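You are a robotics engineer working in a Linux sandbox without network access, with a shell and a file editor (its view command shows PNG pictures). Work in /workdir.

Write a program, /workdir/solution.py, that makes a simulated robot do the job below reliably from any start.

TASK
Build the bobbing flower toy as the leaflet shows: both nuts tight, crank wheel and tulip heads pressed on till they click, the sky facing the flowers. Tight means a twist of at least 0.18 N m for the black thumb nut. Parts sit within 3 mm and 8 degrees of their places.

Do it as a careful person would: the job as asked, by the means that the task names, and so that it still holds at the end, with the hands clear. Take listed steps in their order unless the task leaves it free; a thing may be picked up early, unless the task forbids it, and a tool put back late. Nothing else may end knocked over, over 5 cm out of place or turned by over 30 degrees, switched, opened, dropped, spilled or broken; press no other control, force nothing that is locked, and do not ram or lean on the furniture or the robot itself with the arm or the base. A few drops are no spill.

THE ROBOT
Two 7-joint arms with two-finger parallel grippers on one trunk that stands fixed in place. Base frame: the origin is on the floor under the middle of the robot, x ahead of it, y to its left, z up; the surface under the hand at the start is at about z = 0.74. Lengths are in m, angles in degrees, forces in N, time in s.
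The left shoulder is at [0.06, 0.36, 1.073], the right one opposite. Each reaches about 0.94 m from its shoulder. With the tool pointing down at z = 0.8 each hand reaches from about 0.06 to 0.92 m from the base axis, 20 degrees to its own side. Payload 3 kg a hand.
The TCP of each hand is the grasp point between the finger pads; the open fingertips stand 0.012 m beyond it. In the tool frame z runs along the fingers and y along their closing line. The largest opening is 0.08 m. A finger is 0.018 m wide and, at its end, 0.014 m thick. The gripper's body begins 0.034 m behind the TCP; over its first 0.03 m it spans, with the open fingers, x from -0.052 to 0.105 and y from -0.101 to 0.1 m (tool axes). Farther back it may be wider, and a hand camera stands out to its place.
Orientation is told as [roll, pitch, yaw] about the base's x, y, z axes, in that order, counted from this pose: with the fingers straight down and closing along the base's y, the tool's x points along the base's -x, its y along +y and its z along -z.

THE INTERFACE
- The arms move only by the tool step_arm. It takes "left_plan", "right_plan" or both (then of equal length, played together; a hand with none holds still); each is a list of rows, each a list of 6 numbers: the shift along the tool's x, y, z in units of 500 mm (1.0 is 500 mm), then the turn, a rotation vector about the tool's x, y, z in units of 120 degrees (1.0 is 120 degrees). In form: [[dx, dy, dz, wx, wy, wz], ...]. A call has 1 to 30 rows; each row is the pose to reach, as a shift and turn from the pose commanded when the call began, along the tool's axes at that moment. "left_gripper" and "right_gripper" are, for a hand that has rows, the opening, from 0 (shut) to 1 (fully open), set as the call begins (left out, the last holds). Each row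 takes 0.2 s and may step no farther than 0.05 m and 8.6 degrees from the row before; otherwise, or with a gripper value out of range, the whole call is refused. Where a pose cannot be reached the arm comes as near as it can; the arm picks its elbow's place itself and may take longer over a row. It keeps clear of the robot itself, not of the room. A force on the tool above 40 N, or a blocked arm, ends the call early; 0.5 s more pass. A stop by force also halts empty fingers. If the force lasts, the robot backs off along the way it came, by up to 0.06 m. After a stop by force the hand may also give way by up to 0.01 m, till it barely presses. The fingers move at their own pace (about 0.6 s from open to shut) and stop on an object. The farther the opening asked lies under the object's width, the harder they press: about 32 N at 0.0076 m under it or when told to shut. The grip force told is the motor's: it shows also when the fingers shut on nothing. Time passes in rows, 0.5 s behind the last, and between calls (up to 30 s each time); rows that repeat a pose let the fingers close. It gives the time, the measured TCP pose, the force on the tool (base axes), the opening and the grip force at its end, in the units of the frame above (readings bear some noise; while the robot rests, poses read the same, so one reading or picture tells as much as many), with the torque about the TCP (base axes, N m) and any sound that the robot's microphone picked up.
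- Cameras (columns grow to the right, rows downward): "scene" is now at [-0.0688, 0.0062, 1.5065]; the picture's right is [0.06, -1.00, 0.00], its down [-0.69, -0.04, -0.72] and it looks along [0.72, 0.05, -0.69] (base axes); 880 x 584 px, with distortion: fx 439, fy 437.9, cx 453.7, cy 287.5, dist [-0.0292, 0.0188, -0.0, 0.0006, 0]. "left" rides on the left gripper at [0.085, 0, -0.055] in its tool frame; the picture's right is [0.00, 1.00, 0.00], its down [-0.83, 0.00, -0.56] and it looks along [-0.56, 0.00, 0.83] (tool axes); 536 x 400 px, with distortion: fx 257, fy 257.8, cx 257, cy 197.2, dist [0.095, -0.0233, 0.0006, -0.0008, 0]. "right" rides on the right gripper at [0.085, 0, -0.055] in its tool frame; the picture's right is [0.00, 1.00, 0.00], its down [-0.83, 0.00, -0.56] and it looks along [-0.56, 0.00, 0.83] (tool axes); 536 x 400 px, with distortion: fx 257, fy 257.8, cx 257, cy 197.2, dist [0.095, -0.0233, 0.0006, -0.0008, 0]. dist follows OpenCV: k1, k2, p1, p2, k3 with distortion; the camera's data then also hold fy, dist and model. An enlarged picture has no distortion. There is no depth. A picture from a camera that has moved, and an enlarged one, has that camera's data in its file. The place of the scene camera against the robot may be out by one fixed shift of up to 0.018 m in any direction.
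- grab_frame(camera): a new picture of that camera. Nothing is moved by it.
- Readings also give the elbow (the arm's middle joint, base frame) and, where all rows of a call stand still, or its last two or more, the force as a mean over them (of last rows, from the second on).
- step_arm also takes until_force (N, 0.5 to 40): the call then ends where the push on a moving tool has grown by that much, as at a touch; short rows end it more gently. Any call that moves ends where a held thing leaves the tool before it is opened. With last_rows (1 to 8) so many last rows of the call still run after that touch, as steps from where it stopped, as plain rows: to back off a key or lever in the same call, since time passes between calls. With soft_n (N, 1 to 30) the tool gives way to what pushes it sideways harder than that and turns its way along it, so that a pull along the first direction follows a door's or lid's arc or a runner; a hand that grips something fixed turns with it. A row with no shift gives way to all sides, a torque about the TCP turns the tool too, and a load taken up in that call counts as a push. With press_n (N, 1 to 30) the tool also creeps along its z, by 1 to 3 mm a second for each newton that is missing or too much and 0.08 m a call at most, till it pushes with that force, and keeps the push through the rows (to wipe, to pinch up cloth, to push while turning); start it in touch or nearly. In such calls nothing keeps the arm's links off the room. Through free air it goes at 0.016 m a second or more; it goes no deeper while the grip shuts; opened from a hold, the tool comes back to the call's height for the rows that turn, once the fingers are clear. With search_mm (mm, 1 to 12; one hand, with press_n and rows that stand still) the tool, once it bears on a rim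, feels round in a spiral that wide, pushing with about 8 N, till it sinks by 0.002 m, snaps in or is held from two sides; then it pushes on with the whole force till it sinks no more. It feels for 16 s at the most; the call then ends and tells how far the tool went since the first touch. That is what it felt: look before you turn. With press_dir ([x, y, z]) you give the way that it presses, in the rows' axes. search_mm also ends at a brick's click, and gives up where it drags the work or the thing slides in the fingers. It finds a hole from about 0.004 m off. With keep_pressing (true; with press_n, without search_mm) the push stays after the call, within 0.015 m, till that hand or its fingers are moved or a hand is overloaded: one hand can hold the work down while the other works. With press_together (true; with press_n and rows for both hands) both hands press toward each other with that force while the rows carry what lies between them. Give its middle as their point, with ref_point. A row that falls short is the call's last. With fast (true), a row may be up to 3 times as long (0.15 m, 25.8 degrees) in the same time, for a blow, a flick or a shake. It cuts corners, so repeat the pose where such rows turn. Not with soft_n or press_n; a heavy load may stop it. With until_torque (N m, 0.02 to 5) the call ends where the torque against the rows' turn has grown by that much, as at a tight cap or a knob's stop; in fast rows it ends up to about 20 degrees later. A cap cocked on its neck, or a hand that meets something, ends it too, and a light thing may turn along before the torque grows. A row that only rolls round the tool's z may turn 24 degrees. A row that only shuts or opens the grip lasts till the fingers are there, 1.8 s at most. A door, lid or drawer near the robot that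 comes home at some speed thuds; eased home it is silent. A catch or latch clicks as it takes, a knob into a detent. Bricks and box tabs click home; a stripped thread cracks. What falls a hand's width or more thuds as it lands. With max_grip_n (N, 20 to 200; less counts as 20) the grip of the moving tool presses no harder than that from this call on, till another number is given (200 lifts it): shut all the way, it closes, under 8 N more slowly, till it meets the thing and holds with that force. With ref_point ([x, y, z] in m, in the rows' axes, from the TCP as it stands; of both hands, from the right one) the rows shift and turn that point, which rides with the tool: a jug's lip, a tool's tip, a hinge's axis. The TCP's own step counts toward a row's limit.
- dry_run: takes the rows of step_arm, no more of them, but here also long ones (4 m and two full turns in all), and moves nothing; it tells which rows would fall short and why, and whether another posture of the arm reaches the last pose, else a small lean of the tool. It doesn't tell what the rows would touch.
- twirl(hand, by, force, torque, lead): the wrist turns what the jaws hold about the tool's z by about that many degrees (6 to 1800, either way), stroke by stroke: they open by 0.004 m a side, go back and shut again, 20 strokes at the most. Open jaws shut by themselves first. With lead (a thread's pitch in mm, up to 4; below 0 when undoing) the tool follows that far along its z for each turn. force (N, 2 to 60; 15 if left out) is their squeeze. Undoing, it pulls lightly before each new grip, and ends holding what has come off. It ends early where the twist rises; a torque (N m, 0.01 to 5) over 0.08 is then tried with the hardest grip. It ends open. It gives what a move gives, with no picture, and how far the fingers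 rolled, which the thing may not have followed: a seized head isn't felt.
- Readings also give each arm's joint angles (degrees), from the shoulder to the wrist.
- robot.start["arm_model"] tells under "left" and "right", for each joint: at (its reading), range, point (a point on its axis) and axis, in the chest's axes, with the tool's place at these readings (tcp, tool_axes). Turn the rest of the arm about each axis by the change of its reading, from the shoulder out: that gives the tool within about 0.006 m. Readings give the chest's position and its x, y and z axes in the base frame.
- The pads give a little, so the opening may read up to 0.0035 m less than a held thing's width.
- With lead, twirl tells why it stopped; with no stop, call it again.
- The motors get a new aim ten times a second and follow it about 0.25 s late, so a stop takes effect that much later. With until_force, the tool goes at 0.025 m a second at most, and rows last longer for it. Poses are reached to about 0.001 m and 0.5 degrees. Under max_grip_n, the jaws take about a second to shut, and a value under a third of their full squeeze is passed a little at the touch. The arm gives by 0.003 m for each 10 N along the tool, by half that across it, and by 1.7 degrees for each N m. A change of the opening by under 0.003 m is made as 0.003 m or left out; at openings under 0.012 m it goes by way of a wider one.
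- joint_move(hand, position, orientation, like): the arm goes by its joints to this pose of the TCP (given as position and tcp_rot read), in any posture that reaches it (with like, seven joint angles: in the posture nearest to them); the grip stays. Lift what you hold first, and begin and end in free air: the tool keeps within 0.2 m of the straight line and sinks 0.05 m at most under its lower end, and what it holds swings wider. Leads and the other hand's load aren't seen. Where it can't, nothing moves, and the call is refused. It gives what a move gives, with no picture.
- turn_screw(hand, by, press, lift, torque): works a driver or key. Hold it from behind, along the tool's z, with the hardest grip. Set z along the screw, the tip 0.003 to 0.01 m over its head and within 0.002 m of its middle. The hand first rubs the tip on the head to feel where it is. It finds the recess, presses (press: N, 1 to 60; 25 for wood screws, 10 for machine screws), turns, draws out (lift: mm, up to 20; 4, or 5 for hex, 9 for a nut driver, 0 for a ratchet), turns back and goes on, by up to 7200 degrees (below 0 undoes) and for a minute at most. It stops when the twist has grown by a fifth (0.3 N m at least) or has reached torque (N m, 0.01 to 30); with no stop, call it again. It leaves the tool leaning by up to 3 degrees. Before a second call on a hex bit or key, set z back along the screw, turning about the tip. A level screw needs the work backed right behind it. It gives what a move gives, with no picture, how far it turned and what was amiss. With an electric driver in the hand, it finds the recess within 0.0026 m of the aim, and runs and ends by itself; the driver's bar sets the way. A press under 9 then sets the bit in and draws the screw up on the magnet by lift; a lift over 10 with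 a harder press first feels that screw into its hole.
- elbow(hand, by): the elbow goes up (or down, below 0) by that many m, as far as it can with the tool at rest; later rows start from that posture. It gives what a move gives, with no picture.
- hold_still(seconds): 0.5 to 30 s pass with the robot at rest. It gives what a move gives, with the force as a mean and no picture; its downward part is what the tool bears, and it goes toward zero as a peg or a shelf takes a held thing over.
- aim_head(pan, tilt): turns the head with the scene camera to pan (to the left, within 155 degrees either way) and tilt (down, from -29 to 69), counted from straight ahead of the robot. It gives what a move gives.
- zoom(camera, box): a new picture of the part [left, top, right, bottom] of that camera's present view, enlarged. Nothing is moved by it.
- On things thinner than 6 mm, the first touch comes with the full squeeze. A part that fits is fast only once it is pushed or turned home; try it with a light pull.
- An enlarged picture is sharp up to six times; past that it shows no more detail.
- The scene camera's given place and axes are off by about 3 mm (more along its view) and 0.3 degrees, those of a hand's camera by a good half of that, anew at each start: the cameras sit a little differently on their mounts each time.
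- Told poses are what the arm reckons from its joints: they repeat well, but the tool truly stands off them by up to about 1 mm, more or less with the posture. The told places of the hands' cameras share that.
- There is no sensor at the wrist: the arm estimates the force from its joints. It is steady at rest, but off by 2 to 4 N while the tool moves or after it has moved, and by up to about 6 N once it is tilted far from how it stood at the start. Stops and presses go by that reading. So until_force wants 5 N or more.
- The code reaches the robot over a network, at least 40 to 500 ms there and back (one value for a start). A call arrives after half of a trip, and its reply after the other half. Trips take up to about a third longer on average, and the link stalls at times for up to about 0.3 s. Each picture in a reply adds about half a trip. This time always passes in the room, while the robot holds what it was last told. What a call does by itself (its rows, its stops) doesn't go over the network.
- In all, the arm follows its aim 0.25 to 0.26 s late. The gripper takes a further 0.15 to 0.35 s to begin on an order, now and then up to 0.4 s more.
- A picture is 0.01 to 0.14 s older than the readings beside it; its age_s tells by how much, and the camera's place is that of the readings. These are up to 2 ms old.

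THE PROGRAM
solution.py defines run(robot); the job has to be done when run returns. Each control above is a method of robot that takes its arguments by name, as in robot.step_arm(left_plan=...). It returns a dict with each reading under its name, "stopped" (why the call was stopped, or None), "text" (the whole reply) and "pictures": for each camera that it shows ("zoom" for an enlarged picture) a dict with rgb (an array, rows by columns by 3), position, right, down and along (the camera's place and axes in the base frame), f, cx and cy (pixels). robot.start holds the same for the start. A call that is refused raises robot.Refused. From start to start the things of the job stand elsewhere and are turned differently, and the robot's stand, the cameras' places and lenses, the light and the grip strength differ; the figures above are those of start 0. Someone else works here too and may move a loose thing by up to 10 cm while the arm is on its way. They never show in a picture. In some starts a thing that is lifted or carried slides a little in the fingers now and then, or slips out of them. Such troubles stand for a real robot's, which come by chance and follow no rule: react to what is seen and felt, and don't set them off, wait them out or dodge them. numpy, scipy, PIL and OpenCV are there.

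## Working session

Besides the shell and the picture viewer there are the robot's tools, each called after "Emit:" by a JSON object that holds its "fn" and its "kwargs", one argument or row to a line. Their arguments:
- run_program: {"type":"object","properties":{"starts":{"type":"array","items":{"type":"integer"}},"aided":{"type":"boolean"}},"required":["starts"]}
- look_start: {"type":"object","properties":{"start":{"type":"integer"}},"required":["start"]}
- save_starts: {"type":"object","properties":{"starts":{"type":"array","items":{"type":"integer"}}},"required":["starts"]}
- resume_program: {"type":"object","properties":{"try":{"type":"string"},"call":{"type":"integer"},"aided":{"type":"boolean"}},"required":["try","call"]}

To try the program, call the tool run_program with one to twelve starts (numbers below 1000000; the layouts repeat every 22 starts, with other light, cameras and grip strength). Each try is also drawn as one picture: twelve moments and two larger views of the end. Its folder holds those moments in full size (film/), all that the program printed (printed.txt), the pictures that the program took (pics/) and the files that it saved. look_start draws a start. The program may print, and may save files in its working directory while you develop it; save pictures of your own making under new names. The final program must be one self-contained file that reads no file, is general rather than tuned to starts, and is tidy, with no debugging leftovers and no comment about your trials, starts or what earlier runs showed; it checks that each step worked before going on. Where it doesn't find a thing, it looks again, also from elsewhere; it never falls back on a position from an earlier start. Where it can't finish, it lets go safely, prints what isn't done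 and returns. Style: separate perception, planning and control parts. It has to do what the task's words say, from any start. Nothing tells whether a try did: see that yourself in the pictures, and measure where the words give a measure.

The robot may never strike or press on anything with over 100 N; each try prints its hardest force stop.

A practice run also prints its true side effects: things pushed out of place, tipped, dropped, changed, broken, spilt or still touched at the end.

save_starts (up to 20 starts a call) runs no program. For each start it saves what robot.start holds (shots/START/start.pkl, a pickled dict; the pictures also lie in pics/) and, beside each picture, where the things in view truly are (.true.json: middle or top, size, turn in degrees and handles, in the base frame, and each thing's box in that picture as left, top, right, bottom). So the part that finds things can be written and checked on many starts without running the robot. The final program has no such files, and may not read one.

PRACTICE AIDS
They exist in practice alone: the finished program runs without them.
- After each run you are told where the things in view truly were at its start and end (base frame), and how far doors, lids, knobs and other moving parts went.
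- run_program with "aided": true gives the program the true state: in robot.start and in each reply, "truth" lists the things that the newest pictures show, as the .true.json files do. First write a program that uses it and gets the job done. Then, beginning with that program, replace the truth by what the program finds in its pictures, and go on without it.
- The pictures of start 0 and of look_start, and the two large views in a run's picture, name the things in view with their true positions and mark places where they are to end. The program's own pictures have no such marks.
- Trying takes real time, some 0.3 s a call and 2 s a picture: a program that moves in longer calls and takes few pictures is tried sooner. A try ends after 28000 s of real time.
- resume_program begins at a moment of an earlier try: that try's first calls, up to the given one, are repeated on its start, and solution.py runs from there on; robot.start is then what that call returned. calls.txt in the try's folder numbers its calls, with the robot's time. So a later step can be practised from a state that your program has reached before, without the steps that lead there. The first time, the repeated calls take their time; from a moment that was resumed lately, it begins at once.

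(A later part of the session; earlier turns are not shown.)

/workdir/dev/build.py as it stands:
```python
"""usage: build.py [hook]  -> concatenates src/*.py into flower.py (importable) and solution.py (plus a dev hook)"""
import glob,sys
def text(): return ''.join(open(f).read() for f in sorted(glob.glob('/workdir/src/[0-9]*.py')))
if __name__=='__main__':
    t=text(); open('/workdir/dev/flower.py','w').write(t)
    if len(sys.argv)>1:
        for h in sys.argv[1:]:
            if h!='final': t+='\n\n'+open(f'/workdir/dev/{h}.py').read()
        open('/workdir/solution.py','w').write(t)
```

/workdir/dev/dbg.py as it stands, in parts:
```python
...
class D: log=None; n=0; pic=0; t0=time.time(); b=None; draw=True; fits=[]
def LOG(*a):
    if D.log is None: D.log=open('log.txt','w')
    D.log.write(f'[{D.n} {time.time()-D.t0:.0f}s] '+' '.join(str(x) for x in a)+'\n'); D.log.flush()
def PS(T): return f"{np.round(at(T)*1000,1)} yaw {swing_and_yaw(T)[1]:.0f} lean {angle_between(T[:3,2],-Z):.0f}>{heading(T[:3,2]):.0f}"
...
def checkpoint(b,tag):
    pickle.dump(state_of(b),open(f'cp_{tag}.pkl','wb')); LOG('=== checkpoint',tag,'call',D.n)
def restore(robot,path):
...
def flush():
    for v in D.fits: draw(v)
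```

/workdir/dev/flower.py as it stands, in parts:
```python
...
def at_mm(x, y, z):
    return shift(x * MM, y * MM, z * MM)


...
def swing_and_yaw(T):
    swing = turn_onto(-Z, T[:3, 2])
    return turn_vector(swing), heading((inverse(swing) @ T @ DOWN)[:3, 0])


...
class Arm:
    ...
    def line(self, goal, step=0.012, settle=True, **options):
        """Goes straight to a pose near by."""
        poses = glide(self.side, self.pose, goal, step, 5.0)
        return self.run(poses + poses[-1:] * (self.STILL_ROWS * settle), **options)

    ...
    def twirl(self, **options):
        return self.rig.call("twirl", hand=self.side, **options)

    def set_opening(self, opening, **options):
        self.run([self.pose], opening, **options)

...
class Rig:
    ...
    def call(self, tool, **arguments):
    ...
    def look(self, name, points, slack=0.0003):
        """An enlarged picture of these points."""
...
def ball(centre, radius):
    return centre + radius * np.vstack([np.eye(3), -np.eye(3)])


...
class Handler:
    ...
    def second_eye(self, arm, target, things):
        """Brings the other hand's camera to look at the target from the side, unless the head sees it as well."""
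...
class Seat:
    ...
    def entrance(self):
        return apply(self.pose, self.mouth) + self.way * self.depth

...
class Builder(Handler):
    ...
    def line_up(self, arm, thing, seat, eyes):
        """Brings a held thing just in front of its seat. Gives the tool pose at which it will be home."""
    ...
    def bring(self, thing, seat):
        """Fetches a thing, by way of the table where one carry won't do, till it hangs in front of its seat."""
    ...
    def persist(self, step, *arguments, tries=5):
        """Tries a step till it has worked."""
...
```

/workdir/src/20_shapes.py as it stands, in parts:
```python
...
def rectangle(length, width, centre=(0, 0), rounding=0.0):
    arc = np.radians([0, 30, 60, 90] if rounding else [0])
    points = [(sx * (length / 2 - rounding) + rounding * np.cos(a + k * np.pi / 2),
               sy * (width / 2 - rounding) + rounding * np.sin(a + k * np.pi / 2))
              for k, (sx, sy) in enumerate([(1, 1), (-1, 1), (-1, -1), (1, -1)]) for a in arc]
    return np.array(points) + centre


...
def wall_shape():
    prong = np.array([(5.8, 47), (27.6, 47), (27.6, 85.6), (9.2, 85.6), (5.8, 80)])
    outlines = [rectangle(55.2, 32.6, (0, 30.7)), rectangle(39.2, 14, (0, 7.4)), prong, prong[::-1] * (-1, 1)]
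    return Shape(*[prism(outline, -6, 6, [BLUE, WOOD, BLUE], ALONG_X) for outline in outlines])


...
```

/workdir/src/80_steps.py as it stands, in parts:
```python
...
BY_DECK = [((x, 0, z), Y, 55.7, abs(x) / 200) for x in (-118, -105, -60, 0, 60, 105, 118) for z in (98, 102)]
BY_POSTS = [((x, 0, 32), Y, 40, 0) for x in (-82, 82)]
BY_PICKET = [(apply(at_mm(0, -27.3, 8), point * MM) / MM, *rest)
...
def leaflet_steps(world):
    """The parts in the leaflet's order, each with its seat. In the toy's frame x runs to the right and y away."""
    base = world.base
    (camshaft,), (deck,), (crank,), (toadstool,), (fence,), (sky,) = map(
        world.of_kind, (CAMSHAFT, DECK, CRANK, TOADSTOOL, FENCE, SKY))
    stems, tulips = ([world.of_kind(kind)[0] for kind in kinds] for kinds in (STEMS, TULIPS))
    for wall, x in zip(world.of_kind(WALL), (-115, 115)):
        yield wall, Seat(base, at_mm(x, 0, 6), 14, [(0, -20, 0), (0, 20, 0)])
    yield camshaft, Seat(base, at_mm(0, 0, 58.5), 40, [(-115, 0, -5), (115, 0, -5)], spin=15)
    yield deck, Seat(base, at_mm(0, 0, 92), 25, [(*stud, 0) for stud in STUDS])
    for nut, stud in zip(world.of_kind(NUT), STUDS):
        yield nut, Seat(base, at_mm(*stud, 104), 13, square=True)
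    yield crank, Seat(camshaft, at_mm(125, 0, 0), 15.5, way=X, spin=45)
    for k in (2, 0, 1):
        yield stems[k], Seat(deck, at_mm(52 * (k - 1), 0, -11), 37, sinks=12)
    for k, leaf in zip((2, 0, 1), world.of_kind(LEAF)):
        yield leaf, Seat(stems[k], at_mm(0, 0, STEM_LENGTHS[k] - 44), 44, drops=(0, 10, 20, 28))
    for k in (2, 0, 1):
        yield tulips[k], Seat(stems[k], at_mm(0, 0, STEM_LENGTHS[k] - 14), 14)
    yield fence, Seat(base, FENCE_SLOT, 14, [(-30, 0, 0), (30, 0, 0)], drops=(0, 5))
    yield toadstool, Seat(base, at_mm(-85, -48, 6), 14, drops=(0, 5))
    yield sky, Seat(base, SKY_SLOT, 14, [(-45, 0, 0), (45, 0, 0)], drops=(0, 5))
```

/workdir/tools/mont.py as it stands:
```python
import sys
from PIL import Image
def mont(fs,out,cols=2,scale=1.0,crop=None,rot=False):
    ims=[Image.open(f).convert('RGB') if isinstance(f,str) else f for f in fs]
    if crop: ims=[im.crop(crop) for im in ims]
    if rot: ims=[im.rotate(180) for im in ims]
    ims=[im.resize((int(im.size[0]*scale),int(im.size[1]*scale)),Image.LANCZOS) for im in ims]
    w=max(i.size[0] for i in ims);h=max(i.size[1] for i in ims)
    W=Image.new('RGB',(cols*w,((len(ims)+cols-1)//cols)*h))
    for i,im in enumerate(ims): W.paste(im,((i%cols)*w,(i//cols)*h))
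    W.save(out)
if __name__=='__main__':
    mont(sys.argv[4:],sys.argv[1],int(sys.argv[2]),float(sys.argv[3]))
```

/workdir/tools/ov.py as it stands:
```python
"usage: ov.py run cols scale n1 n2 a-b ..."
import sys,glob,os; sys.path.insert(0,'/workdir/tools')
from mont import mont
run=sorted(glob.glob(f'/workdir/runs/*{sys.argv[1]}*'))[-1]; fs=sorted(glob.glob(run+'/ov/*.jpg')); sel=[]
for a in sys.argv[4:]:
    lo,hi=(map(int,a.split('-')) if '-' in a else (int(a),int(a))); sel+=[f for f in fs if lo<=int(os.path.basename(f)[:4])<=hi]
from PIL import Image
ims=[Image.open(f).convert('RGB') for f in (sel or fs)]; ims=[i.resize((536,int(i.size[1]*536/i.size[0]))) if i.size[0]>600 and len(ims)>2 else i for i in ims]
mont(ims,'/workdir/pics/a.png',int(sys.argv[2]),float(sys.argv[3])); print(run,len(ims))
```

```bash
cd /workdir && cat > tools/log.sh <<'E'
#!/bin/bash
# log.sh run from to [grep-v pattern]
f=$(ls -d /workdir/runs/*$1* | tail -1)/log.txt
awk -v a=${2:-0} -v b=${3:-99999} '/^\[/{n=substr($1,2)+0} n>=a && n<=b' $f | grep -v -E "${4:-^$}" | sed -e 's/step_arm //' -e "s/; the commanded.*//" -e 's/stopped in row [0-9]* ([a-z ]*): //' -e 's/the force on the tool changed by as much as was asked/touch/' -e "s/'//g" -e 's/  */ /g' -e 's/ [0-9]*s\]/]/' -e 's/press_dir: \[[^]]*\]//' | cut -c1-${W:-200}
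E
chmod +x tools/log.sh; tools/log.sh 023 68 | head -130; python tools/ov.py 023 4 0.75 74-140
```

```text
[68] fit [67, 68] grp s0.85 n257 d[ 0.3 -0.1 -0.1 0. -0.1 -0. ] {right: [-0.1, 0.2, -0.8]}
[68] fit [67, 68] wall s0.90 n195 d[ 0.6 -0.1 -0.9 0.2 -0.1 0.2] {right: [-1.1, 2.0, -0.6]}
[68] fit [67, 68] wall s0.86 n189 d[-0.6 0.1 1.1 -0. 0.1 -0.2] | grp s0.83 n259 d[-0.2 0.1 0.2 0. 0.1 0. ] {right: [-0.2, 0.7, -0.8]}
[69] left 4 {until_force: 8} [740.4 -77.5 832.2] yaw -8 lean 16>-5 F [ 0.5 2.5 -0.4] o 11.5 
[70] left 17 {until_force: 7} [740.6 -78.1 827. ] yaw -8 lean 16>-5 F [ 1.2 0.4 -0.6] o 11.5 STOP touch
[71] left 5 {press_n: 9, , search_mm: 3} [740.8 -78.4 814. ] yaw -9 lean 16>-6 F [-0.6 0.7 1.7] o 11.5 STOP it sank and bears again, or is held from two sides
[71] TEXT left joints allow a turn about the tools z of: [260.0, -100.0] | the left tool went since the first touch: [0.0004, -0.0001, -0.0122] | it sank and bears again, or is held from two sides
[71] withdraw left base
[72] left 1 {left_gripper: 0.425} [740.7 -78.3 813.9] yaw -9 lean 16>-6 F [-0.9 1.2 0.9] o 33.6 
[73] left 10 {} [726.3 -76.3 866.9] yaw -9 lean 16>-6 F [ 0. -1. -1.4] o 33.6 
[73] check wall
[75] fit [74, 75] grp s0.78 n285 d[ 0.2 -0.3 0.2 0.1 0.1 0. ] {left: [0.3, -0.1, -0.1], right: [-0.4, 0.1, -0.3]}
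[75] fit [74, 75] wall s0.80 n174 d[ 0.7 -1.4 0.1 -2. 0.1 -0.4] {left: [-0.3, 0.4, 0.1]}
[75] misfit wall out 0.1 beside 1.6 askew 2.0
[76] right 25 {right_gripper: 1.0} [ 400. -550.2 1000. ] yaw 25 lean 0>25 F [ 0.6 0.8 -0.2] o 80.1 
[76] === checkpoint i1 call 76
[76] plan camshaft
[76] -> plan 
 pick right [658.7 14.7 772.8] yaw 90 lean 0>-59 open 32 back [-0. 0. 55.] cost 0.0 in-part [26. 0. 0.]
 place right [771. 7.1 799. ] yaw 81 lean 15>-9 open 32 back [-14. 2. 53.] cost 0.0 in-part [26. 0. 0.] 0.3s
[76] take camshaft
[77] left 22 {left_gripper: 1.0} [ 509.4 340.9 1000.6] yaw -20 lean 6>-7 F [-1.4 -1.2 -0.9] o 79.8 
[78] left 13 {} [ 399.9 550.3 1001.5] yaw -25 lean 0>110 F [-0.5 -0.8 0.3] o 79.8 
[79] right 18 {right_gripper: 0.4} [ 597.8 -119.6 998.7] yaw 74 lean 0>-106 F [ 0.4 0.2 -0.3] o 31.8 
[80] right 15 {} [658.5 14.7 828.6] yaw 90 lean 0>-0 F [0.6 0.4 1.5] o 31.8 
[81] fit [81] grp s0.78 n122 d[-1.1 -1.2 0.1 -0. 0.1 -0.3] {}
[81] fit [81] camshaft s0.78 n120 d[ 0.1 0. -0. 0. 0.2 -0.1] {}
[82] right 1 {} [657.1 13.6 817.4] yaw 90 lean 1>-169 F [0. 0.8 1.5] o 31.8 
[83] right 7 {until_force: 8} [658.1 13.7 772.8] yaw 89 lean 1>-170 F [0.8 0.7 0.9] o 31.8 
[84] fit [84] grp s0.77 n104 d[ 0.2 0.5 -0.4 0.1 -0. -0.1] {}
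[84] fit [84] camshaft s0.81 n125 d[-0. -0.1 0. -0.1 0.5 0.1] {}
[85] right 1 {right_gripper: 0.0} [658.1 13.8 772.8] yaw 89 lean 1>-170 F [0.8 0.8 1. ] o 8.8 
[86] right 6 {} [657.8 13.3 807.8] yaw 89 lean 1>-170 F [0. 0.4 0.1] o 8.8 
[86] approach
[87] right 14 {} [771.2 6.6 881.9] yaw 81 lean 15>-8 F [0.6 0.7 0.3] o 8.8 
[88] fit [88] camshaft s0.68 n85 d[ 0. -0.7 -0.2 0.6 0.3 0. ] {}
[88] fit [88] camshaft s0.00 n0 d[0. 0. 0. 0. 0. 0.] {}
[88] fit [88] camshaft s0.53 n43 d[-9.3 -0.1 5.5 -0.3 -1.4 -0.6] {}
[88] fit [88] camshaft s0.25 n55 d[-0.4 -0. 0.4 1.2 -0.3 0.4] {}
[88] fit [88] camshaft s0.00 n3 d[0. 0. 0. 0. 0. 0.] {}
[89] right 6 {until_force: 8} [770.2 7. 847.2] yaw 81 lean 15>-7 F [-0.1 -0.1 -0.6] o 8.8 
[89] second_eye right
[90] left 23 {left_gripper: 1.0} [629.3 175.9 958.4] yaw -45 lean 6>-49 F [-1.9 1.4 1.9] o 79.8 
[90] -> second_eye left 2.9s
[90] insert right camshaft
[90] measure right camshaft
[92] fit [91, 92] grp s0.82 n223 d[ 0.7 -0.1 0.3 0.1 -0.1 0. ] {left: [0.9, -0.1, 1.5]}
[92] fit [91, 92] camshaft s0.84 n193 d[-0.1 -0.1 0.2 1.9 -0.2 0.3] {left: [2.3, -0.8, 0.1]}
[92] fit [91, 92] camshaft s0.87 n190 d[ 0. -0. 0. 0.5 0. 0. ] | grp s0.79 n229 d[ 0.2 0. 0. -0. 0.2 -0. ] {left: [1.9, -0.4, 0.3]}
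[93] right 4 {until_force: 8} [771.9 7. 844.6] yaw 81 lean 15>-7 F [0.6 0. 0.1] o 8.8 
[94] right 30 {until_force: 7} [770.7 6.9 800.7] yaw 81 lean 15>-9 F [0.8 0.6 1.2] o 8.8 
[95] right 4 {until_force: 7} [770.8 7. 800.6] yaw 81 lean 15>-9 F [-0.9 -0.4 5.5] o 8.8 
[95] withdraw right base
[96] right 1 {right_gripper: 0.4} [770.7 6.9 800.5] yaw 81 lean 15>-9 F [0. 0.4 0.2] o 31.8 
[97] right 10 {} [757.7 8.6 850.5] yaw 81 lean 14>-9 F [1.1 0.5 0.7] o 31.8 
[97] check camshaft
[99] fit [98, 99] grp s0.85 n239 d[-0.6 0.4 -0.2 0. -0.1 0.1] {left: [0.7, -0.3, 0.8], right: [-0.6, 0.3, -0.3]}
[99] fit [98, 99] camshaft s0.89 n205 d[-0.6 -0.3 1.4 -0.1 0.4 -0.1] {left: [0.9, -0.1, 0.3], right: [-0.7, 0.1, -0.3]}
[99] misfit camshaft out 1.4 beside 0.7 askew 0.2
[100] left 23 {left_gripper: 1.0} [ 400.5 550.3 1001.2] yaw -25 lean 0>38 F [-1.7 0.9 -1.6] o 79.8 
[100] === checkpoint i2 call 100
[100] plan deck
[100] -> plan 
 pick left [580.6 24.6 756. ] yaw -91 lean 15>-91 open 69 back [ 0. 14. 53.] cost 0.1 in-part [ 0. 0. 16.]
 place left [775.3 32.9 848.6] yaw -99 lean 15>-99 open 78 back [ 2. 14. 53.] cost 0.0 in-part [ 0. 0. 16.] 0.2s
[100] take deck
[101] right 22 {right_gripper: 1.0} [ 508.7 -380.3 998.8] yaw 42 lean 5>-6 F [0.5 0.3 0. ] o 79.4 
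[102] right 12 {} [ 399.7 -549.4 1000. ] yaw 25 lean 0>160 F [1.4 0.1 0.7] o 79.4 
[103] left 19 {left_gripper: 0.859} [560.6 92.9 999.8] yaw -84 lean 13>-91 F [-0.5 2.8 1. ] o 68.6 
[104] left 13 {} [581.3 38.7 809.9] yaw -90 lean 15>-90 F [0.3 1.3 0.5] o 68.6 
[105] fit [105] deck s0.97 n260 d[-2.6 0.6 0.2 0. -0. -0.6] {}
[106] left 1 {} [578.5 37. 798.2] yaw -91 lean 15>-93 F [-1. -0.1 2. ] o 68.6 
[107] left 7 {until_force: 8} [577.7 25. 756.8] yaw -91 lean 15>-91 F [-2.6 1.1 1.1] o 68.6 
[108] fit [108] deck s0.85 n132 d[ 0.3 -0.2 0. 0.1 0. -0.1] {}
[109] left 1 {left_gripper: 0.0} [577.7 25.1 756.9] yaw -91 lean 15>-90 F [-2.4 1.2 2.9] o 55.6 
[110] left 3 {} [578.6 25.3 771.5] yaw -91 lean 15>-91 F [-1.6 0.1 -1.3] o 55.6 
[110] approach
[111] left 18 {} [774.7 32.2 917.2] yaw -99 lean 15>-99 F [-0.2 0.7 -0.5] o 55.6 
[112] fit [112] deck s0.87 n132 d[ 0.1 -0.9 -0.2 0.1 -0. -0.1] {}
[113] left 6 {until_force: 8} [775.6 32.6 882. ] yaw -99 lean 15>-97 F [-0.6 1.6 -0.5] o 55.6 
[113] second_eye left
[114] right 22 {right_gripper: 1.0} [ 580.3 -160.1 1021.3] yaw 45 lean 6>44 F [ 0. -1. 0.4] o 79.4 
[114] -> second_eye right 4.0s
[114] insert left deck
[114] measure left deck
[116] fit [115, 116] grp s0.70 n122 d[-1.9 -0.7 0.2 0.1 -0.2 0.1] {right: [0.9, 0.3, -1.6]}
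[116] fit [115, 116] deck s0.90 n326 d[-0.1 -0. -0.1 0.7 -0.2 -0.3] {right: [0.6, 0.6, -0.2]}
[116] fit [115, 116] deck s0.91 n327 d[-0. -0. 0.1 0. 0. -0. ] | grp s0.71 n122 d[ 0.2 0.8 0.5 0.1 -0.1 0. ] {right: [0.7, 0.8, -0.5]}
[117] left 4 {until_force: 8} [773.2 32.8 879.6] yaw -99 lean 15>-93 F [-0.4 0.8 -1.4] o 55.6 
[118] left 24 {until_force: 7} [774.3 32.9 865.7] yaw -99 lean 15>-93 F [-0.1 0.1 0.3] o 55.6 STOP touch
[119] left 5 {press_n: 9, , search_mm: 3} [775.6 32.2 848.5] yaw -98 lean 15>-92 F [0. 5.7 7. ] o 55.6 
[119] TEXT left joints allow a turn about the tools z of: [140.0, -210.0] | the left tool went since the first touch: [0.0012, -0.0009, -0.0007]
[119] withdraw left base
[120] left 1 {left_gripper: 0.971} [775.5 32.1 848.5] yaw -98 lean 15>-93 F [-1.7 0.2 0.2] o 77.3 
[121] left 10 {} [775.9 43.2 898. ] yaw -99 lean 15>-93 F [-1.6 0.9 -1.2] o 77.3 
[121] check deck
[123] fit [122, 123] grp s0.90 n182 d[ 1.6 -0.9 -0.5 -0.2 0. 0.6] {left: [-0.1, -0.3, 0.8], right: [-0.0, 0.4, 0.3]}
[123] fit [122, 123] deck s0.91 n502 d[ 0.2 -0.2 -0.5 -0. 0.9 -0. ] {left: [-0.4, -0.4, 0.4], right: [0.3, 0.5, -0.3]}
[123] misfit deck out -0.5 beside 0.3 askew 0.9
[124] right 22 {right_gripper: 1.0} [ 399.7 -549.7 999.8] yaw 25 lean 0>-65 F [ 0.1 -0.1 0.1] o 79.4 
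[124] === checkpoint i3 call 124
[124] slide cradle
[124] grips_on cradle
[124] !! grips_on no hand can get hold of the cradle
[124] !! slide no hand can get hold of the cradle
[124] recover
[124] survey
[125] left 22 {left_gripper: 1.0} [ 485.9 435.3 1000.4] yaw -42 lean 4>-91 F [-0.7 -0.8 0. ] o 77.3 
[126] left 10 {} [ 400.2 549.5 1000.9] yaw -25 lean 0>110 F [-1.1 -0.1 -0.5] o 77.3 
[127] fit [127] grp s0.86 n138 d[ 2.3 0.9 -0. -0.1 0. 0.6] {}
[127] fit [127] leaflet s0.94 n51 d[-0.2 -2.1 0.3 -0.1 0. -0. ] {}
[127] fit [127] grp s0.99 n89 d[ 1.9 0.3 -0. -0. 0.1 0.6] {}
[127] fit [127] grp s0.96 n210 d[ 0.7 1.1 -0.2 -0.1 0.1 0.3] {}
[127] fit [127] grp s0.71 n134 d[-0.2 -0.1 0.3 -0.1 0.1 -0.1] {}
[127] fit [127] grp s0.91 n159 d[-0. -0. -0. -0.1 0. -0. ] {}
[127] fit [127] red tulip s0.93 n30 d[ 0.1 0.1 -0.1 -0. -0. -14. ] {}
[127] fit [127] yellow tulip s0.86 n29 d[-2.1 1.1 -0.1 -0. -0. 8.7] {}
[127] fit [127] purple tulip s0.97 n29 d[ 1. -0.6 0.1 0. 0. -0.2] {}
[127] fit [127] nut s0.82 n50 d[ 0. -0. -0. 0. 0. 0.1] {}
[127] fit [127] nut s0.79 n48 d[-0. -0. -0. 0. 0. -0.8] {}
[127] fit [127] leaf pair s0.90 n51 d[-0. -0.1 -0. 0. 0. -0.1] {}
[127] fit [127] leaf pair s0.90 n41 d[ 0. 0. -0. 0. 0. 0.] {}
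[127] fit [127] leaf pair s0.90 n39 d[-0.1 0.3 0. -0. 0. -0.1] {}
[127] slide cradle
[127] grips_on cradle
[127] !! grips_on no hand can get hold of the cradle
[127] !! slide no hand can get hold of the cradle
/workdir/runs/023_start0 17
```

View /workdir/pics/a.png

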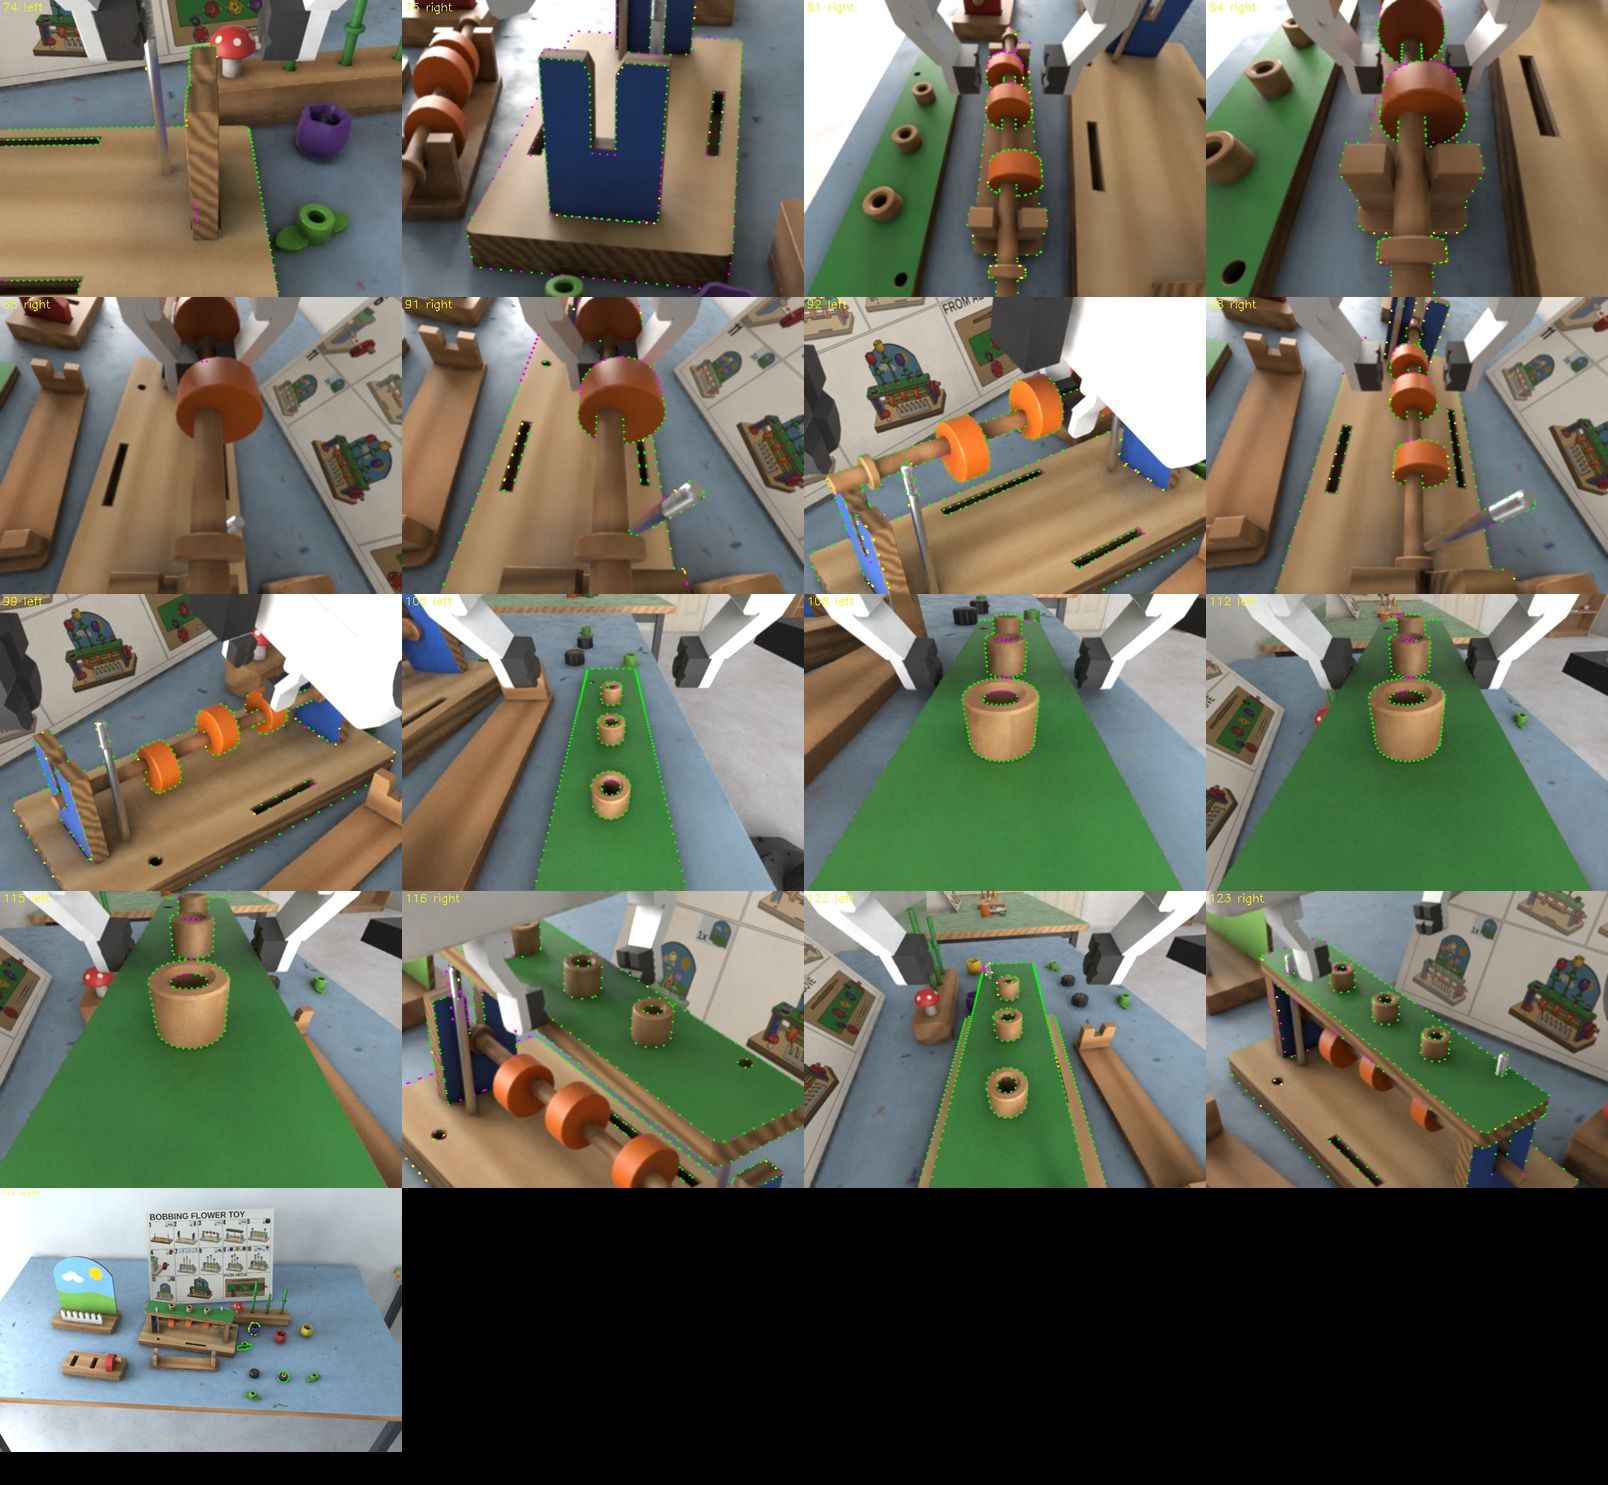

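```bash
cd /workdir && python - <<'E'
p='src/80_steps.py'; s=open(p).read()
s=s.replace("BY_POSTS = [((x, 0, 32), Y, 40, 0) for x in (-82, 82)]","BY_POSTS = [((x, -12, 34), X, 10, 0) for x in (-82, 82)]")
s=s.replace("at_mm(0, 0, 58.5), 40,","at_mm(0, 0, 60), 38,")
open(p,'w').write(s)
p='src/20_shapes.py'; s=open(p).read()
s=s.replace("[(5.8, 47), (27.6, 47), (27.6, 85.6)","[(5.8, 48.6), (27.6, 48.6), (27.6, 85.6)").replace("rectangle(55.2, 32.6, (0, 30.7))","rectangle(55.2, 34.2, (0, 31.5))")
open(p,'w').write(s)
E
cat > dev/t2.py <<'E'
def run(robot):
    b=restore(robot,'/workdir/runs/023_start0/cp_i3.pkl'); w=b.world
    try:
        t,s=list(leaflet_steps(w))[4]
        b.persist(b.make_room,t,tries=2); checkpoint(b,'room')
        arm=b.bring(t,s); eyes=[arm.side,b.second_eye(arm,s.entrance.mean(axis=0),[t,s.host])]
        home=b.line_up(arm,t,s,eyes); LOG('home',PS(home))
        arm.line(home,.0015,until_force=6); checkpoint(b,'nuton')
        def shot():
            v=b.rig.look(eyes[1],ball(s.entrance[0],.04)); cv2.imwrite(f'ov/{D.n:04d}.jpg',v.rgb[...,::-1])
        shot()
        for k in range(3):
            arm.twirl(by=360,lead=1.0,torque=.07); shot()
    except Mishap as e: print('MISHAP',e)
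    finally: flush()
E
python dev/build.py dbg t2
```

```text
(no output)
```

Emit:
{"fn": "resume_program", "kwargs": {
  "try": "023_start0",
  "call": 124
}}

```text
start 0: the program ran to its end; ended at 534 s after 44 calls; force stops 0; side effects: none; picture: runs/024_start0/film.png
truly, at the start (base frame, m): crank toy base middle [0.785, 0.074, 0.798], turned -91.0 degrees; blue side wall middle [0.634, 0.351, 0.791], turned -95.0 degrees; blue side wall middle [0.628, 0.293, 0.791], turned -95.0 degrees; camshaft middle [0.658, 0.033, 0.773], turned 99.0 degrees; green deck middle [0.579, 0.025, 0.753], turned -91.0 degrees; medium green stem middle [0.867, -0.256, 0.809], turned -90.0 degrees; leaf pair middle [0.739, -0.136, 0.747], turned -75.0 degrees; long green stem middle [0.867, -0.164, 0.821], turned -90.0 degrees; leaf pair middle [0.551, -0.146, 0.747], turned -109.0 degrees; short green stem middle [0.867, -0.21, 0.798], turned -90.0 degrees; leaf pair middle [0.624, -0.319, 0.747], turned -56.0 degrees; red toadstool middle [0.867, -0.118, 0.784], turned -90.0 degrees; white fence middle [0.805, 0.37, 0.775], turned -97.0 degrees; sky board middle [0.867, 0.363, 0.852], turned -97.0 degrees; black thumb nut middle [0.627, -0.156, 0.748], turned -71.0 degrees; black thumb nut middle [0.619, -0.235, 0.748], turned -107.0 degrees
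truly, at the end (base frame, m): crank toy base middle [0.731, 0.051, 0.798], turned -95.0 degrees; blue side wall middle [0.739, 0.166, 0.789], turned -95.0 degrees; blue side wall middle [0.722, -0.063, 0.789], turned -94.0 degrees; camshaft middle [0.73, 0.044, 0.801], turned -4.0 degrees; green deck middle [0.731, 0.051, 0.845], turned -94.0 degrees; medium green stem middle [0.867, -0.256, 0.809], turned -90.0 degrees; leaf pair middle [0.739, -0.136, 0.747], turned -75.0 degrees; long green stem middle [0.867, -0.164, 0.821], turned -90.0 degrees; leaf pair middle [0.551, -0.146, 0.747], turned -109.0 degrees; short green stem middle [0.867, -0.21, 0.798], turned -90.0 degrees; leaf pair middle [0.624, -0.319, 0.747], turned -56.0 degrees; red toadstool middle [0.867, -0.118, 0.784], turned -90.0 degrees; white fence middle [0.805, 0.37, 0.775], turned -97.0 degrees; sky board middle [0.867, 0.363, 0.852], turned -97.0 degrees; black thumb nut middle [0.718, 0.144, 0.855], turned 6.0 degrees; black thumb nut middle [0.619, -0.235, 0.748], turned -107.0 degrees
[ WARN:0@147.517] global loadsave.cpp:1063 imwrite_ Unsupported depth image for selected encoder is fallbacked to CV_8U.
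```

```bash
cd /workdir && W=330 tools/log.sh 024 124 999 "fit \[" | head -130; python tools/ov.py 024 4 0.75 152-170
```

```text
[124] slide cradle
[124] grips_on cradle
[124] -> grips_on 
 pick left [647.1 122.1 773.8] yaw -1 lean 0>94 open 32 back [ 0. -0. 55.] cost 0.0 in-part [-82. -12. 34.]
 place left [607.4 122.7 773.9] yaw -0 lean 0>-59 open 32 back [-0. 0. 55.] cost 0.0 in-part [-82. -12. 34.] 0.1s
[125] left 25 {left_gripper: 0.4} [647.5 122.6 828.9] yaw -1 lean 0>55 F [-2.3 0.7 0.9] o 32.2 
[127] left 1 {} [646.8 121.9 817.3] yaw -0 lean 0>-135 F [-1.5 -1.3 1.6] o 32.2 
[128] left 7 {until_force: 8} [646.5 121.7 774.2] yaw -1 lean 0>-46 F [-1.7 0.9 1.4] o 32.2 
[130] left 4 {until_force: 8} [647.3 122.6 773.2] yaw -0 lean 0>56 F [-1.4 2.6 0.4] o 32.2 
[131] left 1 {left_gripper: 0.0} [647.5 122.6 773.2] yaw -0 lean 0>161 F [-0.3 2.1 0.8] o 9.8 
[132] left 12 {} [608. 122.9 773.3] yaw -0 lean 0>45 F [ 0.4 1.6 -0.8] o 9.8 
[132] withdraw left
[133] left 1 {left_gripper: 0.4} [608. 122.9 773.3] yaw -0 lean 0>45 F [ 0.2 1.5 -0.7] o 31.8 
[134] left 10 {} [607.7 123.7 828.5] yaw -0 lean 0>45 F [-1. -1. 0.6] o 31.8 
[135] slide base
[135] grips_on base
[135] -> grips_on 
 pick left [783.4 91.7 843. ] yaw -98 lean 0>22 open 78 back [-0. -0. 55.] cost 0.0 in-part [-60. 0. 102.]
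 place left [735.3 112. 843. ] yaw -95 lean 0>25 open 78 back [-0. -0. 55.] cost 0.0 in-part [-60. -0. 102.] 0.2s
[136] left 23 {left_gripper: 0.971} [783. 91.9 897.4] yaw -98 lean 0>-8 F [-2.1 1.3 1.4] o 77.3 
[138] left 1 {} [784.3 92.1 887.5] yaw -98 lean 0>109 F [-1.4 1.6 0.6] o 77.3 
[139] left 7 {until_force: 8} [783.7 92.7 842.4] yaw -98 lean 0>82 F [-2.8 2.8 2. ] o 77.3 
[141] left 1 {left_gripper: 0.0} [784. 92.7 842.4] yaw -98 lean 0>82 F [-3.1 2.3 1.7] o 55.6 
[142] left 15 {} [735.7 112.8 843.1] yaw -95 lean 1>-5 F [ 3. -0.7 -0.1] o 55.6 
[142] withdraw left
[143] left 1 {left_gripper: 0.971} [735. 112.7 843.2] yaw -95 lean 1>-5 F [-0.1 -0.6 -0.6] o 77.7 
[144] left 10 {} [735. 112.9 897.8] yaw -95 lean 1>-5 F [-1.6 1.1 0.6] o 77.7 
[145] === checkpoint room call 145
[145] plan nut
[145] -> plan 
 pick left [ 629.6 -156.9 756. ] yaw -177 lean 0>-150 open 48 back [ 0. 0. 55.] cost 0.0 in-part [ 0. 0. 16.]
 place left [717.7 145.8 860.8] yaw -95 lean 0>64 open 48 back [-0. -0. 55.] cost 1.0 in-part [ 0. 0. 16.] 0.9s
[145] take nut
[146] left 20 {left_gripper: 0.606} [ 630.6 -157.3 811.2] yaw -176 lean 0>157 F [-0.7 -0.5 2. ] o 48.6 
[148] left 1 {} [ 627.7 -155.6 801.1] yaw -177 lean 0>138 F [-1.3 0.4 1.6] o 48.6 
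[149] left 7 {until_force: 8} [ 627.5 -155.2 755.6] yaw -177 lean 0>157 F [-2.2 2.1 0.9] o 48.6 
[151] left 1 {left_gripper: 0.0} [ 627.8 -155.3 756. ] yaw -177 lean 0>22 F [-1.9 2.2 1.7] o 25.5 
[152] left 3 {} [ 627.8 -155.1 771. ] yaw -177 lean 0>30 F [-1. -0.7 -0.7] o 25.5 
[152] approach
[153] left 22 {} [718.6 146.5 914.9] yaw -95 lean 0>175 F [-1. -0.2 1.3] o 25.5 
[155] left 6 {until_force: 8} [717.7 145.3 881. ] yaw -95 lean 1>66 F [-2.4 -0.2 2.6] o 25.5 
[155] second_eye left
[156] right 18 {right_gripper: 1.0} [ 625.5 -131.3 1000.6] yaw 67 lean 5>76 F [-0.6 -0.1 0.3] o 79.4 
[157] right 8 {} [664.2 -51.4 982.4] yaw 75 lean 6>75 F [-0.1 0.7 0. ] o 79.4 
[157] -> second_eye right 4.4s
[157] measure left nut
[160] left 4 {until_force: 8} [718.1 145.9 878.5] yaw -95 lean 1>66 F [-2.2 -0.9 -1. ] o 25.5 
[160] home [718.1 146.1 859.8] yaw -95 lean 0>68
[161] left 16 {until_force: 6} [718.2 145.8 866.1] yaw -95 lean 0>40 F [ 0.3 -0.8 0.1] o 25.5 STOP touch
[161] === checkpoint nuton call 161
[163] twirl left 0 {by: 360, lead: 1.0, torque: 0.07} [717.8 145.7 865.3] yaw -95 lean 1>11 F [-1.8 0.3 -0.3] o 40.9 
[163] TEXT fingers rolled: 360.0 | strokes: 7
[165] twirl left 0 {by: 360, lead: 1.0, torque: 0.07} [717.3 145.2 864.8] yaw 145 lean 1>-15 F [-3. -0.8 0.8] o 40.3 
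[165] TEXT fingers rolled: 360.0 | strokes: 9
[167] twirl left 0 {by: 360, lead: 1.0, torque: 0.07} [718.4 144.8 864.3] yaw 146 lean 1>-20 F [-2.2 0. -0.3] o 40.9 
[167] TEXT fingers rolled: 360.0 | strokes: 5
/workdir/runs/024_start0 7
```

View /workdir/pics/a.png

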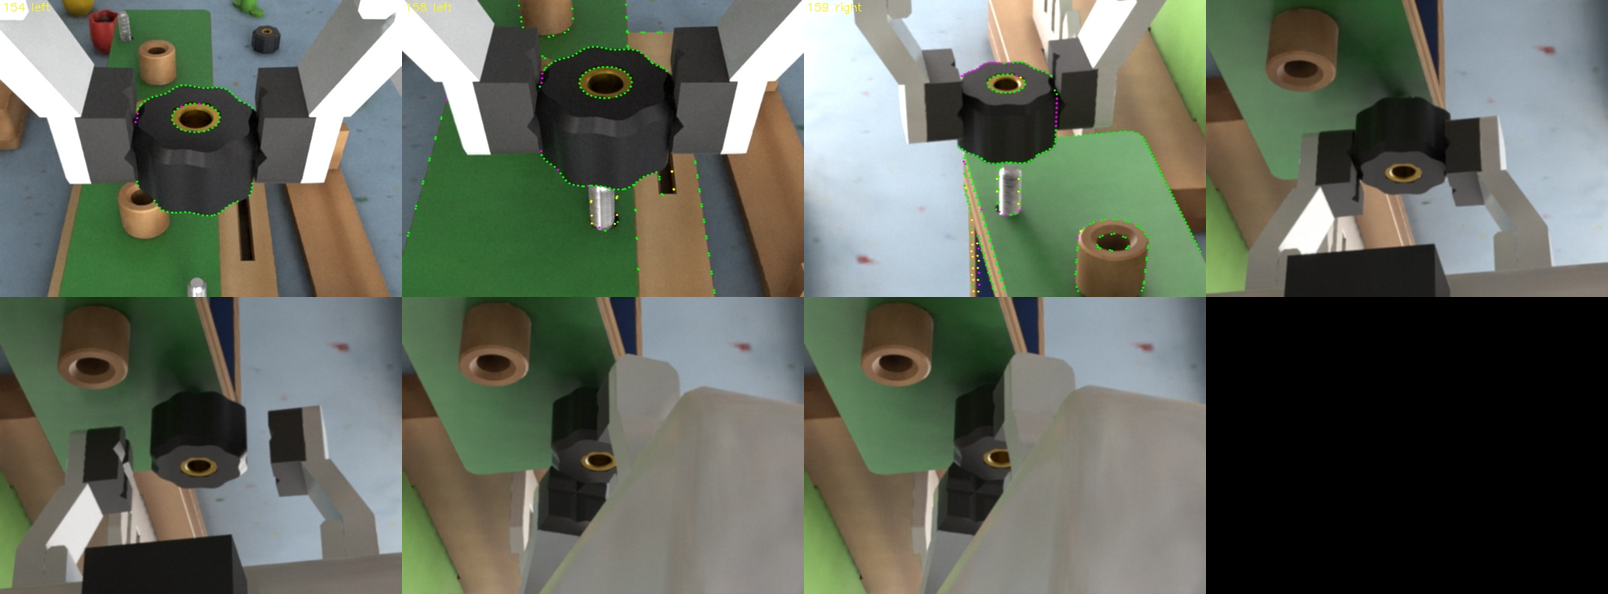

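```bash
cd /workdir && cat > dev/t3.py <<'E'
def run(robot):
    b=restore(robot,'/workdir/runs/024_start0/cp_nuton.pkl'); w=b.world; arm=b.arms['left']; D.n=168
    try:
        for k in range(3):
            r=arm.twirl(by=1800,lead=1.0,torque=.26); LOG(r['stopped'],r['left_moment'],r.keys())
            if r['stopped']: break
        r=arm.twirl(by=90,lead=1.0,torque=.26); LOG(r['stopped'],r['left_moment'])
    except Mishap as e: print('MISHAP',e)
    finally: flush()
E
python dev/build.py dbg t3
```

```text
(no output)
```

Emit:
{"fn": "resume_program", "kwargs": {
  "try": "024_start0",
  "call": 168
}}

```text
start 0: the program ran to its end; ended at 632 s after 3 calls; force stops 0; side effects: none; picture: runs/025_start0/film.png
truly, at the start (base frame, m): crank toy base middle [0.785, 0.074, 0.798], turned -91.0 degrees; blue side wall middle [0.634, 0.351, 0.791], turned -95.0 degrees; blue side wall middle [0.628, 0.293, 0.791], turned -95.0 degrees; camshaft middle [0.658, 0.033, 0.773], turned 99.0 degrees; green deck middle [0.579, 0.025, 0.753], turned -91.0 degrees; medium green stem middle [0.867, -0.256, 0.809], turned -90.0 degrees; leaf pair middle [0.739, -0.136, 0.747], turned -75.0 degrees; long green stem middle [0.867, -0.164, 0.821], turned -90.0 degrees; leaf pair middle [0.551, -0.146, 0.747], turned -109.0 degrees; short green stem middle [0.867, -0.21, 0.798], turned -90.0 degrees; leaf pair middle [0.624, -0.319, 0.747], turned -56.0 degrees; red toadstool middle [0.867, -0.118, 0.784], turned -90.0 degrees; white fence middle [0.805, 0.37, 0.775], turned -97.0 degrees; sky board middle [0.867, 0.363, 0.852], turned -97.0 degrees; black thumb nut middle [0.627, -0.156, 0.748], turned -71.0 degrees; black thumb nut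 middle [0.619, -0.235, 0.748], turned -107.0 degrees
truly, at the end (base frame, m): crank toy base middle [0.731, 0.052, 0.798], turned -95.0 degrees; blue side wall middle [0.74, 0.166, 0.789], turned -95.0 degrees; blue side wall middle [0.721, -0.062, 0.789], turned -95.0 degrees; camshaft middle [0.73, 0.045, 0.801], turned -5.0 degrees; green deck middle [0.731, 0.051, 0.845], turned -95.0 degrees; medium green stem middle [0.867, -0.256, 0.809], turned -90.0 degrees; leaf pair middle [0.739, -0.136, 0.747], turned -75.0 degrees; long green stem middle [0.867, -0.164, 0.821], turned -90.0 degrees; leaf pair middle [0.551, -0.146, 0.747], turned -109.0 degrees; short green stem middle [0.867, -0.21, 0.798], turned -90.0 degrees; leaf pair middle [0.624, -0.319, 0.747], turned -56.0 degrees; red toadstool middle [0.867, -0.118, 0.784], turned -90.0 degrees; white fence middle [0.805, 0.37, 0.775], turned -97.0 degrees; sky board middle [0.867, 0.363, 0.852], turned -97.0 degrees; black thumb nut middle [0.719, 0.145, 0.852], turned -35.0 degrees; black thumb nut middle [0.619, -0.235, 0.748], turned -107.0 degrees
```

```bash
cd /workdir && cat runs/025_start0/log.txt | cut -c1-700; tail -n 3 runs/025_start0/calls.txt
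```

```text
[169 160s]   twirl left 0 {'by': 1800, 'lead': 1.0, 'torque': 0.26} [718.9 145.5 862.1] yaw 126 lean 1>-20 F [-0.9  0.8  0.6] o 40.9  
[169 160s]      TEXT fingers rolled: 1040.0 | strokes: 7
[169 160s] None [-0.15, -0.09, -0.13] dict_keys(['stopped', 'text', 'time', 'left_position', 'left_tcp_rot', 'left_contact_force', 'left_mean force', 'left_moment', 'left_opening', 'left_gripper_force', 'left_joint angles', 'left_elbow', 'right_position', 'right_tcp_rot', 'right_contact_force', 'right_mean force', 'right_moment', 'right_opening', 'right_gripper_force', 'right_joint angles', 'right_elbow', 'chest position', 'chest axes', 'head pan, tilt', 'fingers rolled', 'strokes', 'pictures'])
[170 187s]   twirl left 0 {'by': 1800, 'lead': 1.0, 'torque': 0.26} [719.2 145.6 862.4] yaw -115 lean 0>20 F [-0.6 -0.7  0.2] o 39.9 STOP the twist at the wrist rose to the torque asked for 
[170 187s]      TEXT fingers rolled: 198.0 | strokes: 4 | stopped: the twist at the wrist rose to the torque asked for
[170 187s] the twist at the wrist rose to the torque asked for [0.04, -0.09, -0.12] dict_keys(['stopped', 'text', 'time', 'left_position', 'left_tcp_rot', 'left_contact_force', 'left_mean force', 'left_moment', 'left_opening', 'left_gripper_force', 'left_joint angles', 'left_elbow', 'right_position', 'right_tcp_rot', 'right_contact_force', 'right_mean force', 'right_moment', 'right_opening', 'right_gripper_force', 'right_joint angles', 'right_elbow', 'chest position', 'chest axes', 'head pan, tilt', 'fingers rolled', 'strokes', 'pictures'])
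[171 198s]   twirl left 0 {'by': 90, 'lead': 1.0, 'torque': 0.26} [719.3 145.6 862.3] yaw -140 lean 1>28 F [-0.8 -0.3  1.7] o 40.9 STOP the twist at the wrist rose to the torque asked for 
[171 198s]      TEXT fingers rolled: 22.0 | strokes: 2 | stopped: the twist at the wrist rose to the torque asked for
[171 198s] the twist at the wrist rose to the torque asked for [-0.09, 0.01, 0.01]
169 578.7 s twirl
170 618.0 s twirl
171 632.1 s twirl
```

```bash
cd /workdir && cat > dev/t3.py <<'E'
def run(robot):
    b=restore(robot,'/workdir/runs/024_start0/cp_nuton.pkl'); w=b.world; arm=b.arms['left']; D.n=171; arm.load=None
    def tr():
        r=robot.grab_frame(camera='right'); T=r['truth']
        T=T['things'] if isinstance(T,dict) and 'things' in T else T
        return T
    try:
        LOG(str(tr())[:2500])
        arm.set_opening(0); T0=arm.pose
        for k in range(16):
            r=b.rig.call('step_arm',left_plan=[[0,0,0,0,0,3/120]]*4)
            T=tr()
            LOG('mom',r['left_moment'],round(swing_and_yaw(arm.pose)[1],1),[(t['name'][:9],t['yaw']) for t in T if 'nut' in t['name'] or 'base' in t['name']],r.get('sound'))
    except Mishap as e: print('MISHAP',e)
    finally: flush()
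E
python dev/build.py dbg t3
```

```text
(no output)
```

Emit:
{"fn": "resume_program", "kwargs": {
  "try": "025_start0",
  "call": 171,
  "aided": true
}}

```text
start 0: the program ran to its end; ended at 666 s after 34 calls; force stops 0; side effects: toy nut0 is still touched; picture: runs/026_start0/film.png
truly, at the start (base frame, m): crank toy base middle [0.785, 0.074, 0.798], turned -91.0 degrees; blue side wall middle [0.634, 0.351, 0.791], turned -95.0 degrees; blue side wall middle [0.628, 0.293, 0.791], turned -95.0 degrees; camshaft middle [0.658, 0.033, 0.773], turned 99.0 degrees; green deck middle [0.579, 0.025, 0.753], turned -91.0 degrees; medium green stem middle [0.867, -0.256, 0.809], turned -90.0 degrees; leaf pair middle [0.739, -0.136, 0.747], turned -75.0 degrees; long green stem middle [0.867, -0.164, 0.821], turned -90.0 degrees; leaf pair middle [0.551, -0.146, 0.747], turned -109.0 degrees; short green stem middle [0.867, -0.21, 0.798], turned -90.0 degrees; leaf pair middle [0.624, -0.319, 0.747], turned -56.0 degrees; red toadstool middle [0.867, -0.118, 0.784], turned -90.0 degrees; white fence middle [0.805, 0.37, 0.775], turned -97.0 degrees; sky board middle [0.867, 0.363, 0.852], turned -97.0 degrees; black thumb nut middle [0.627, -0.156, 0.748], turned -71.0 degrees; black thumb nut middle [0.619, -0.235, 0.748], turned -107.0 degrees
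truly, at the end (base frame, m): crank toy base middle [0.731, 0.053, 0.798], turned -95.0 degrees; blue side wall middle [0.741, 0.167, 0.789], turned -95.0 degrees; blue side wall middle [0.72, -0.062, 0.789], turned -95.0 degrees; camshaft middle [0.729, 0.045, 0.801], turned -5.0 degrees; green deck middle [0.731, 0.052, 0.845], turned -95.0 degrees; medium green stem middle [0.867, -0.256, 0.809], turned -90.0 degrees; leaf pair middle [0.739, -0.136, 0.747], turned -75.0 degrees; long green stem middle [0.867, -0.164, 0.821], turned -90.0 degrees; leaf pair middle [0.551, -0.146, 0.747], turned -109.0 degrees; short green stem middle [0.867, -0.21, 0.798], turned -90.0 degrees; leaf pair middle [0.624, -0.319, 0.747], turned -56.0 degrees; red toadstool middle [0.867, -0.118, 0.784], turned -90.0 degrees; white fence middle [0.805, 0.37, 0.775], turned -97.0 degrees; sky board middle [0.867, 0.363, 0.852], turned -97.0 degrees; black thumb nut middle [0.719, 0.146, 0.852], turned -47.0 degrees; black thumb nut middle [0.619, -0.235, 0.748], turned -107.0 degrees
```

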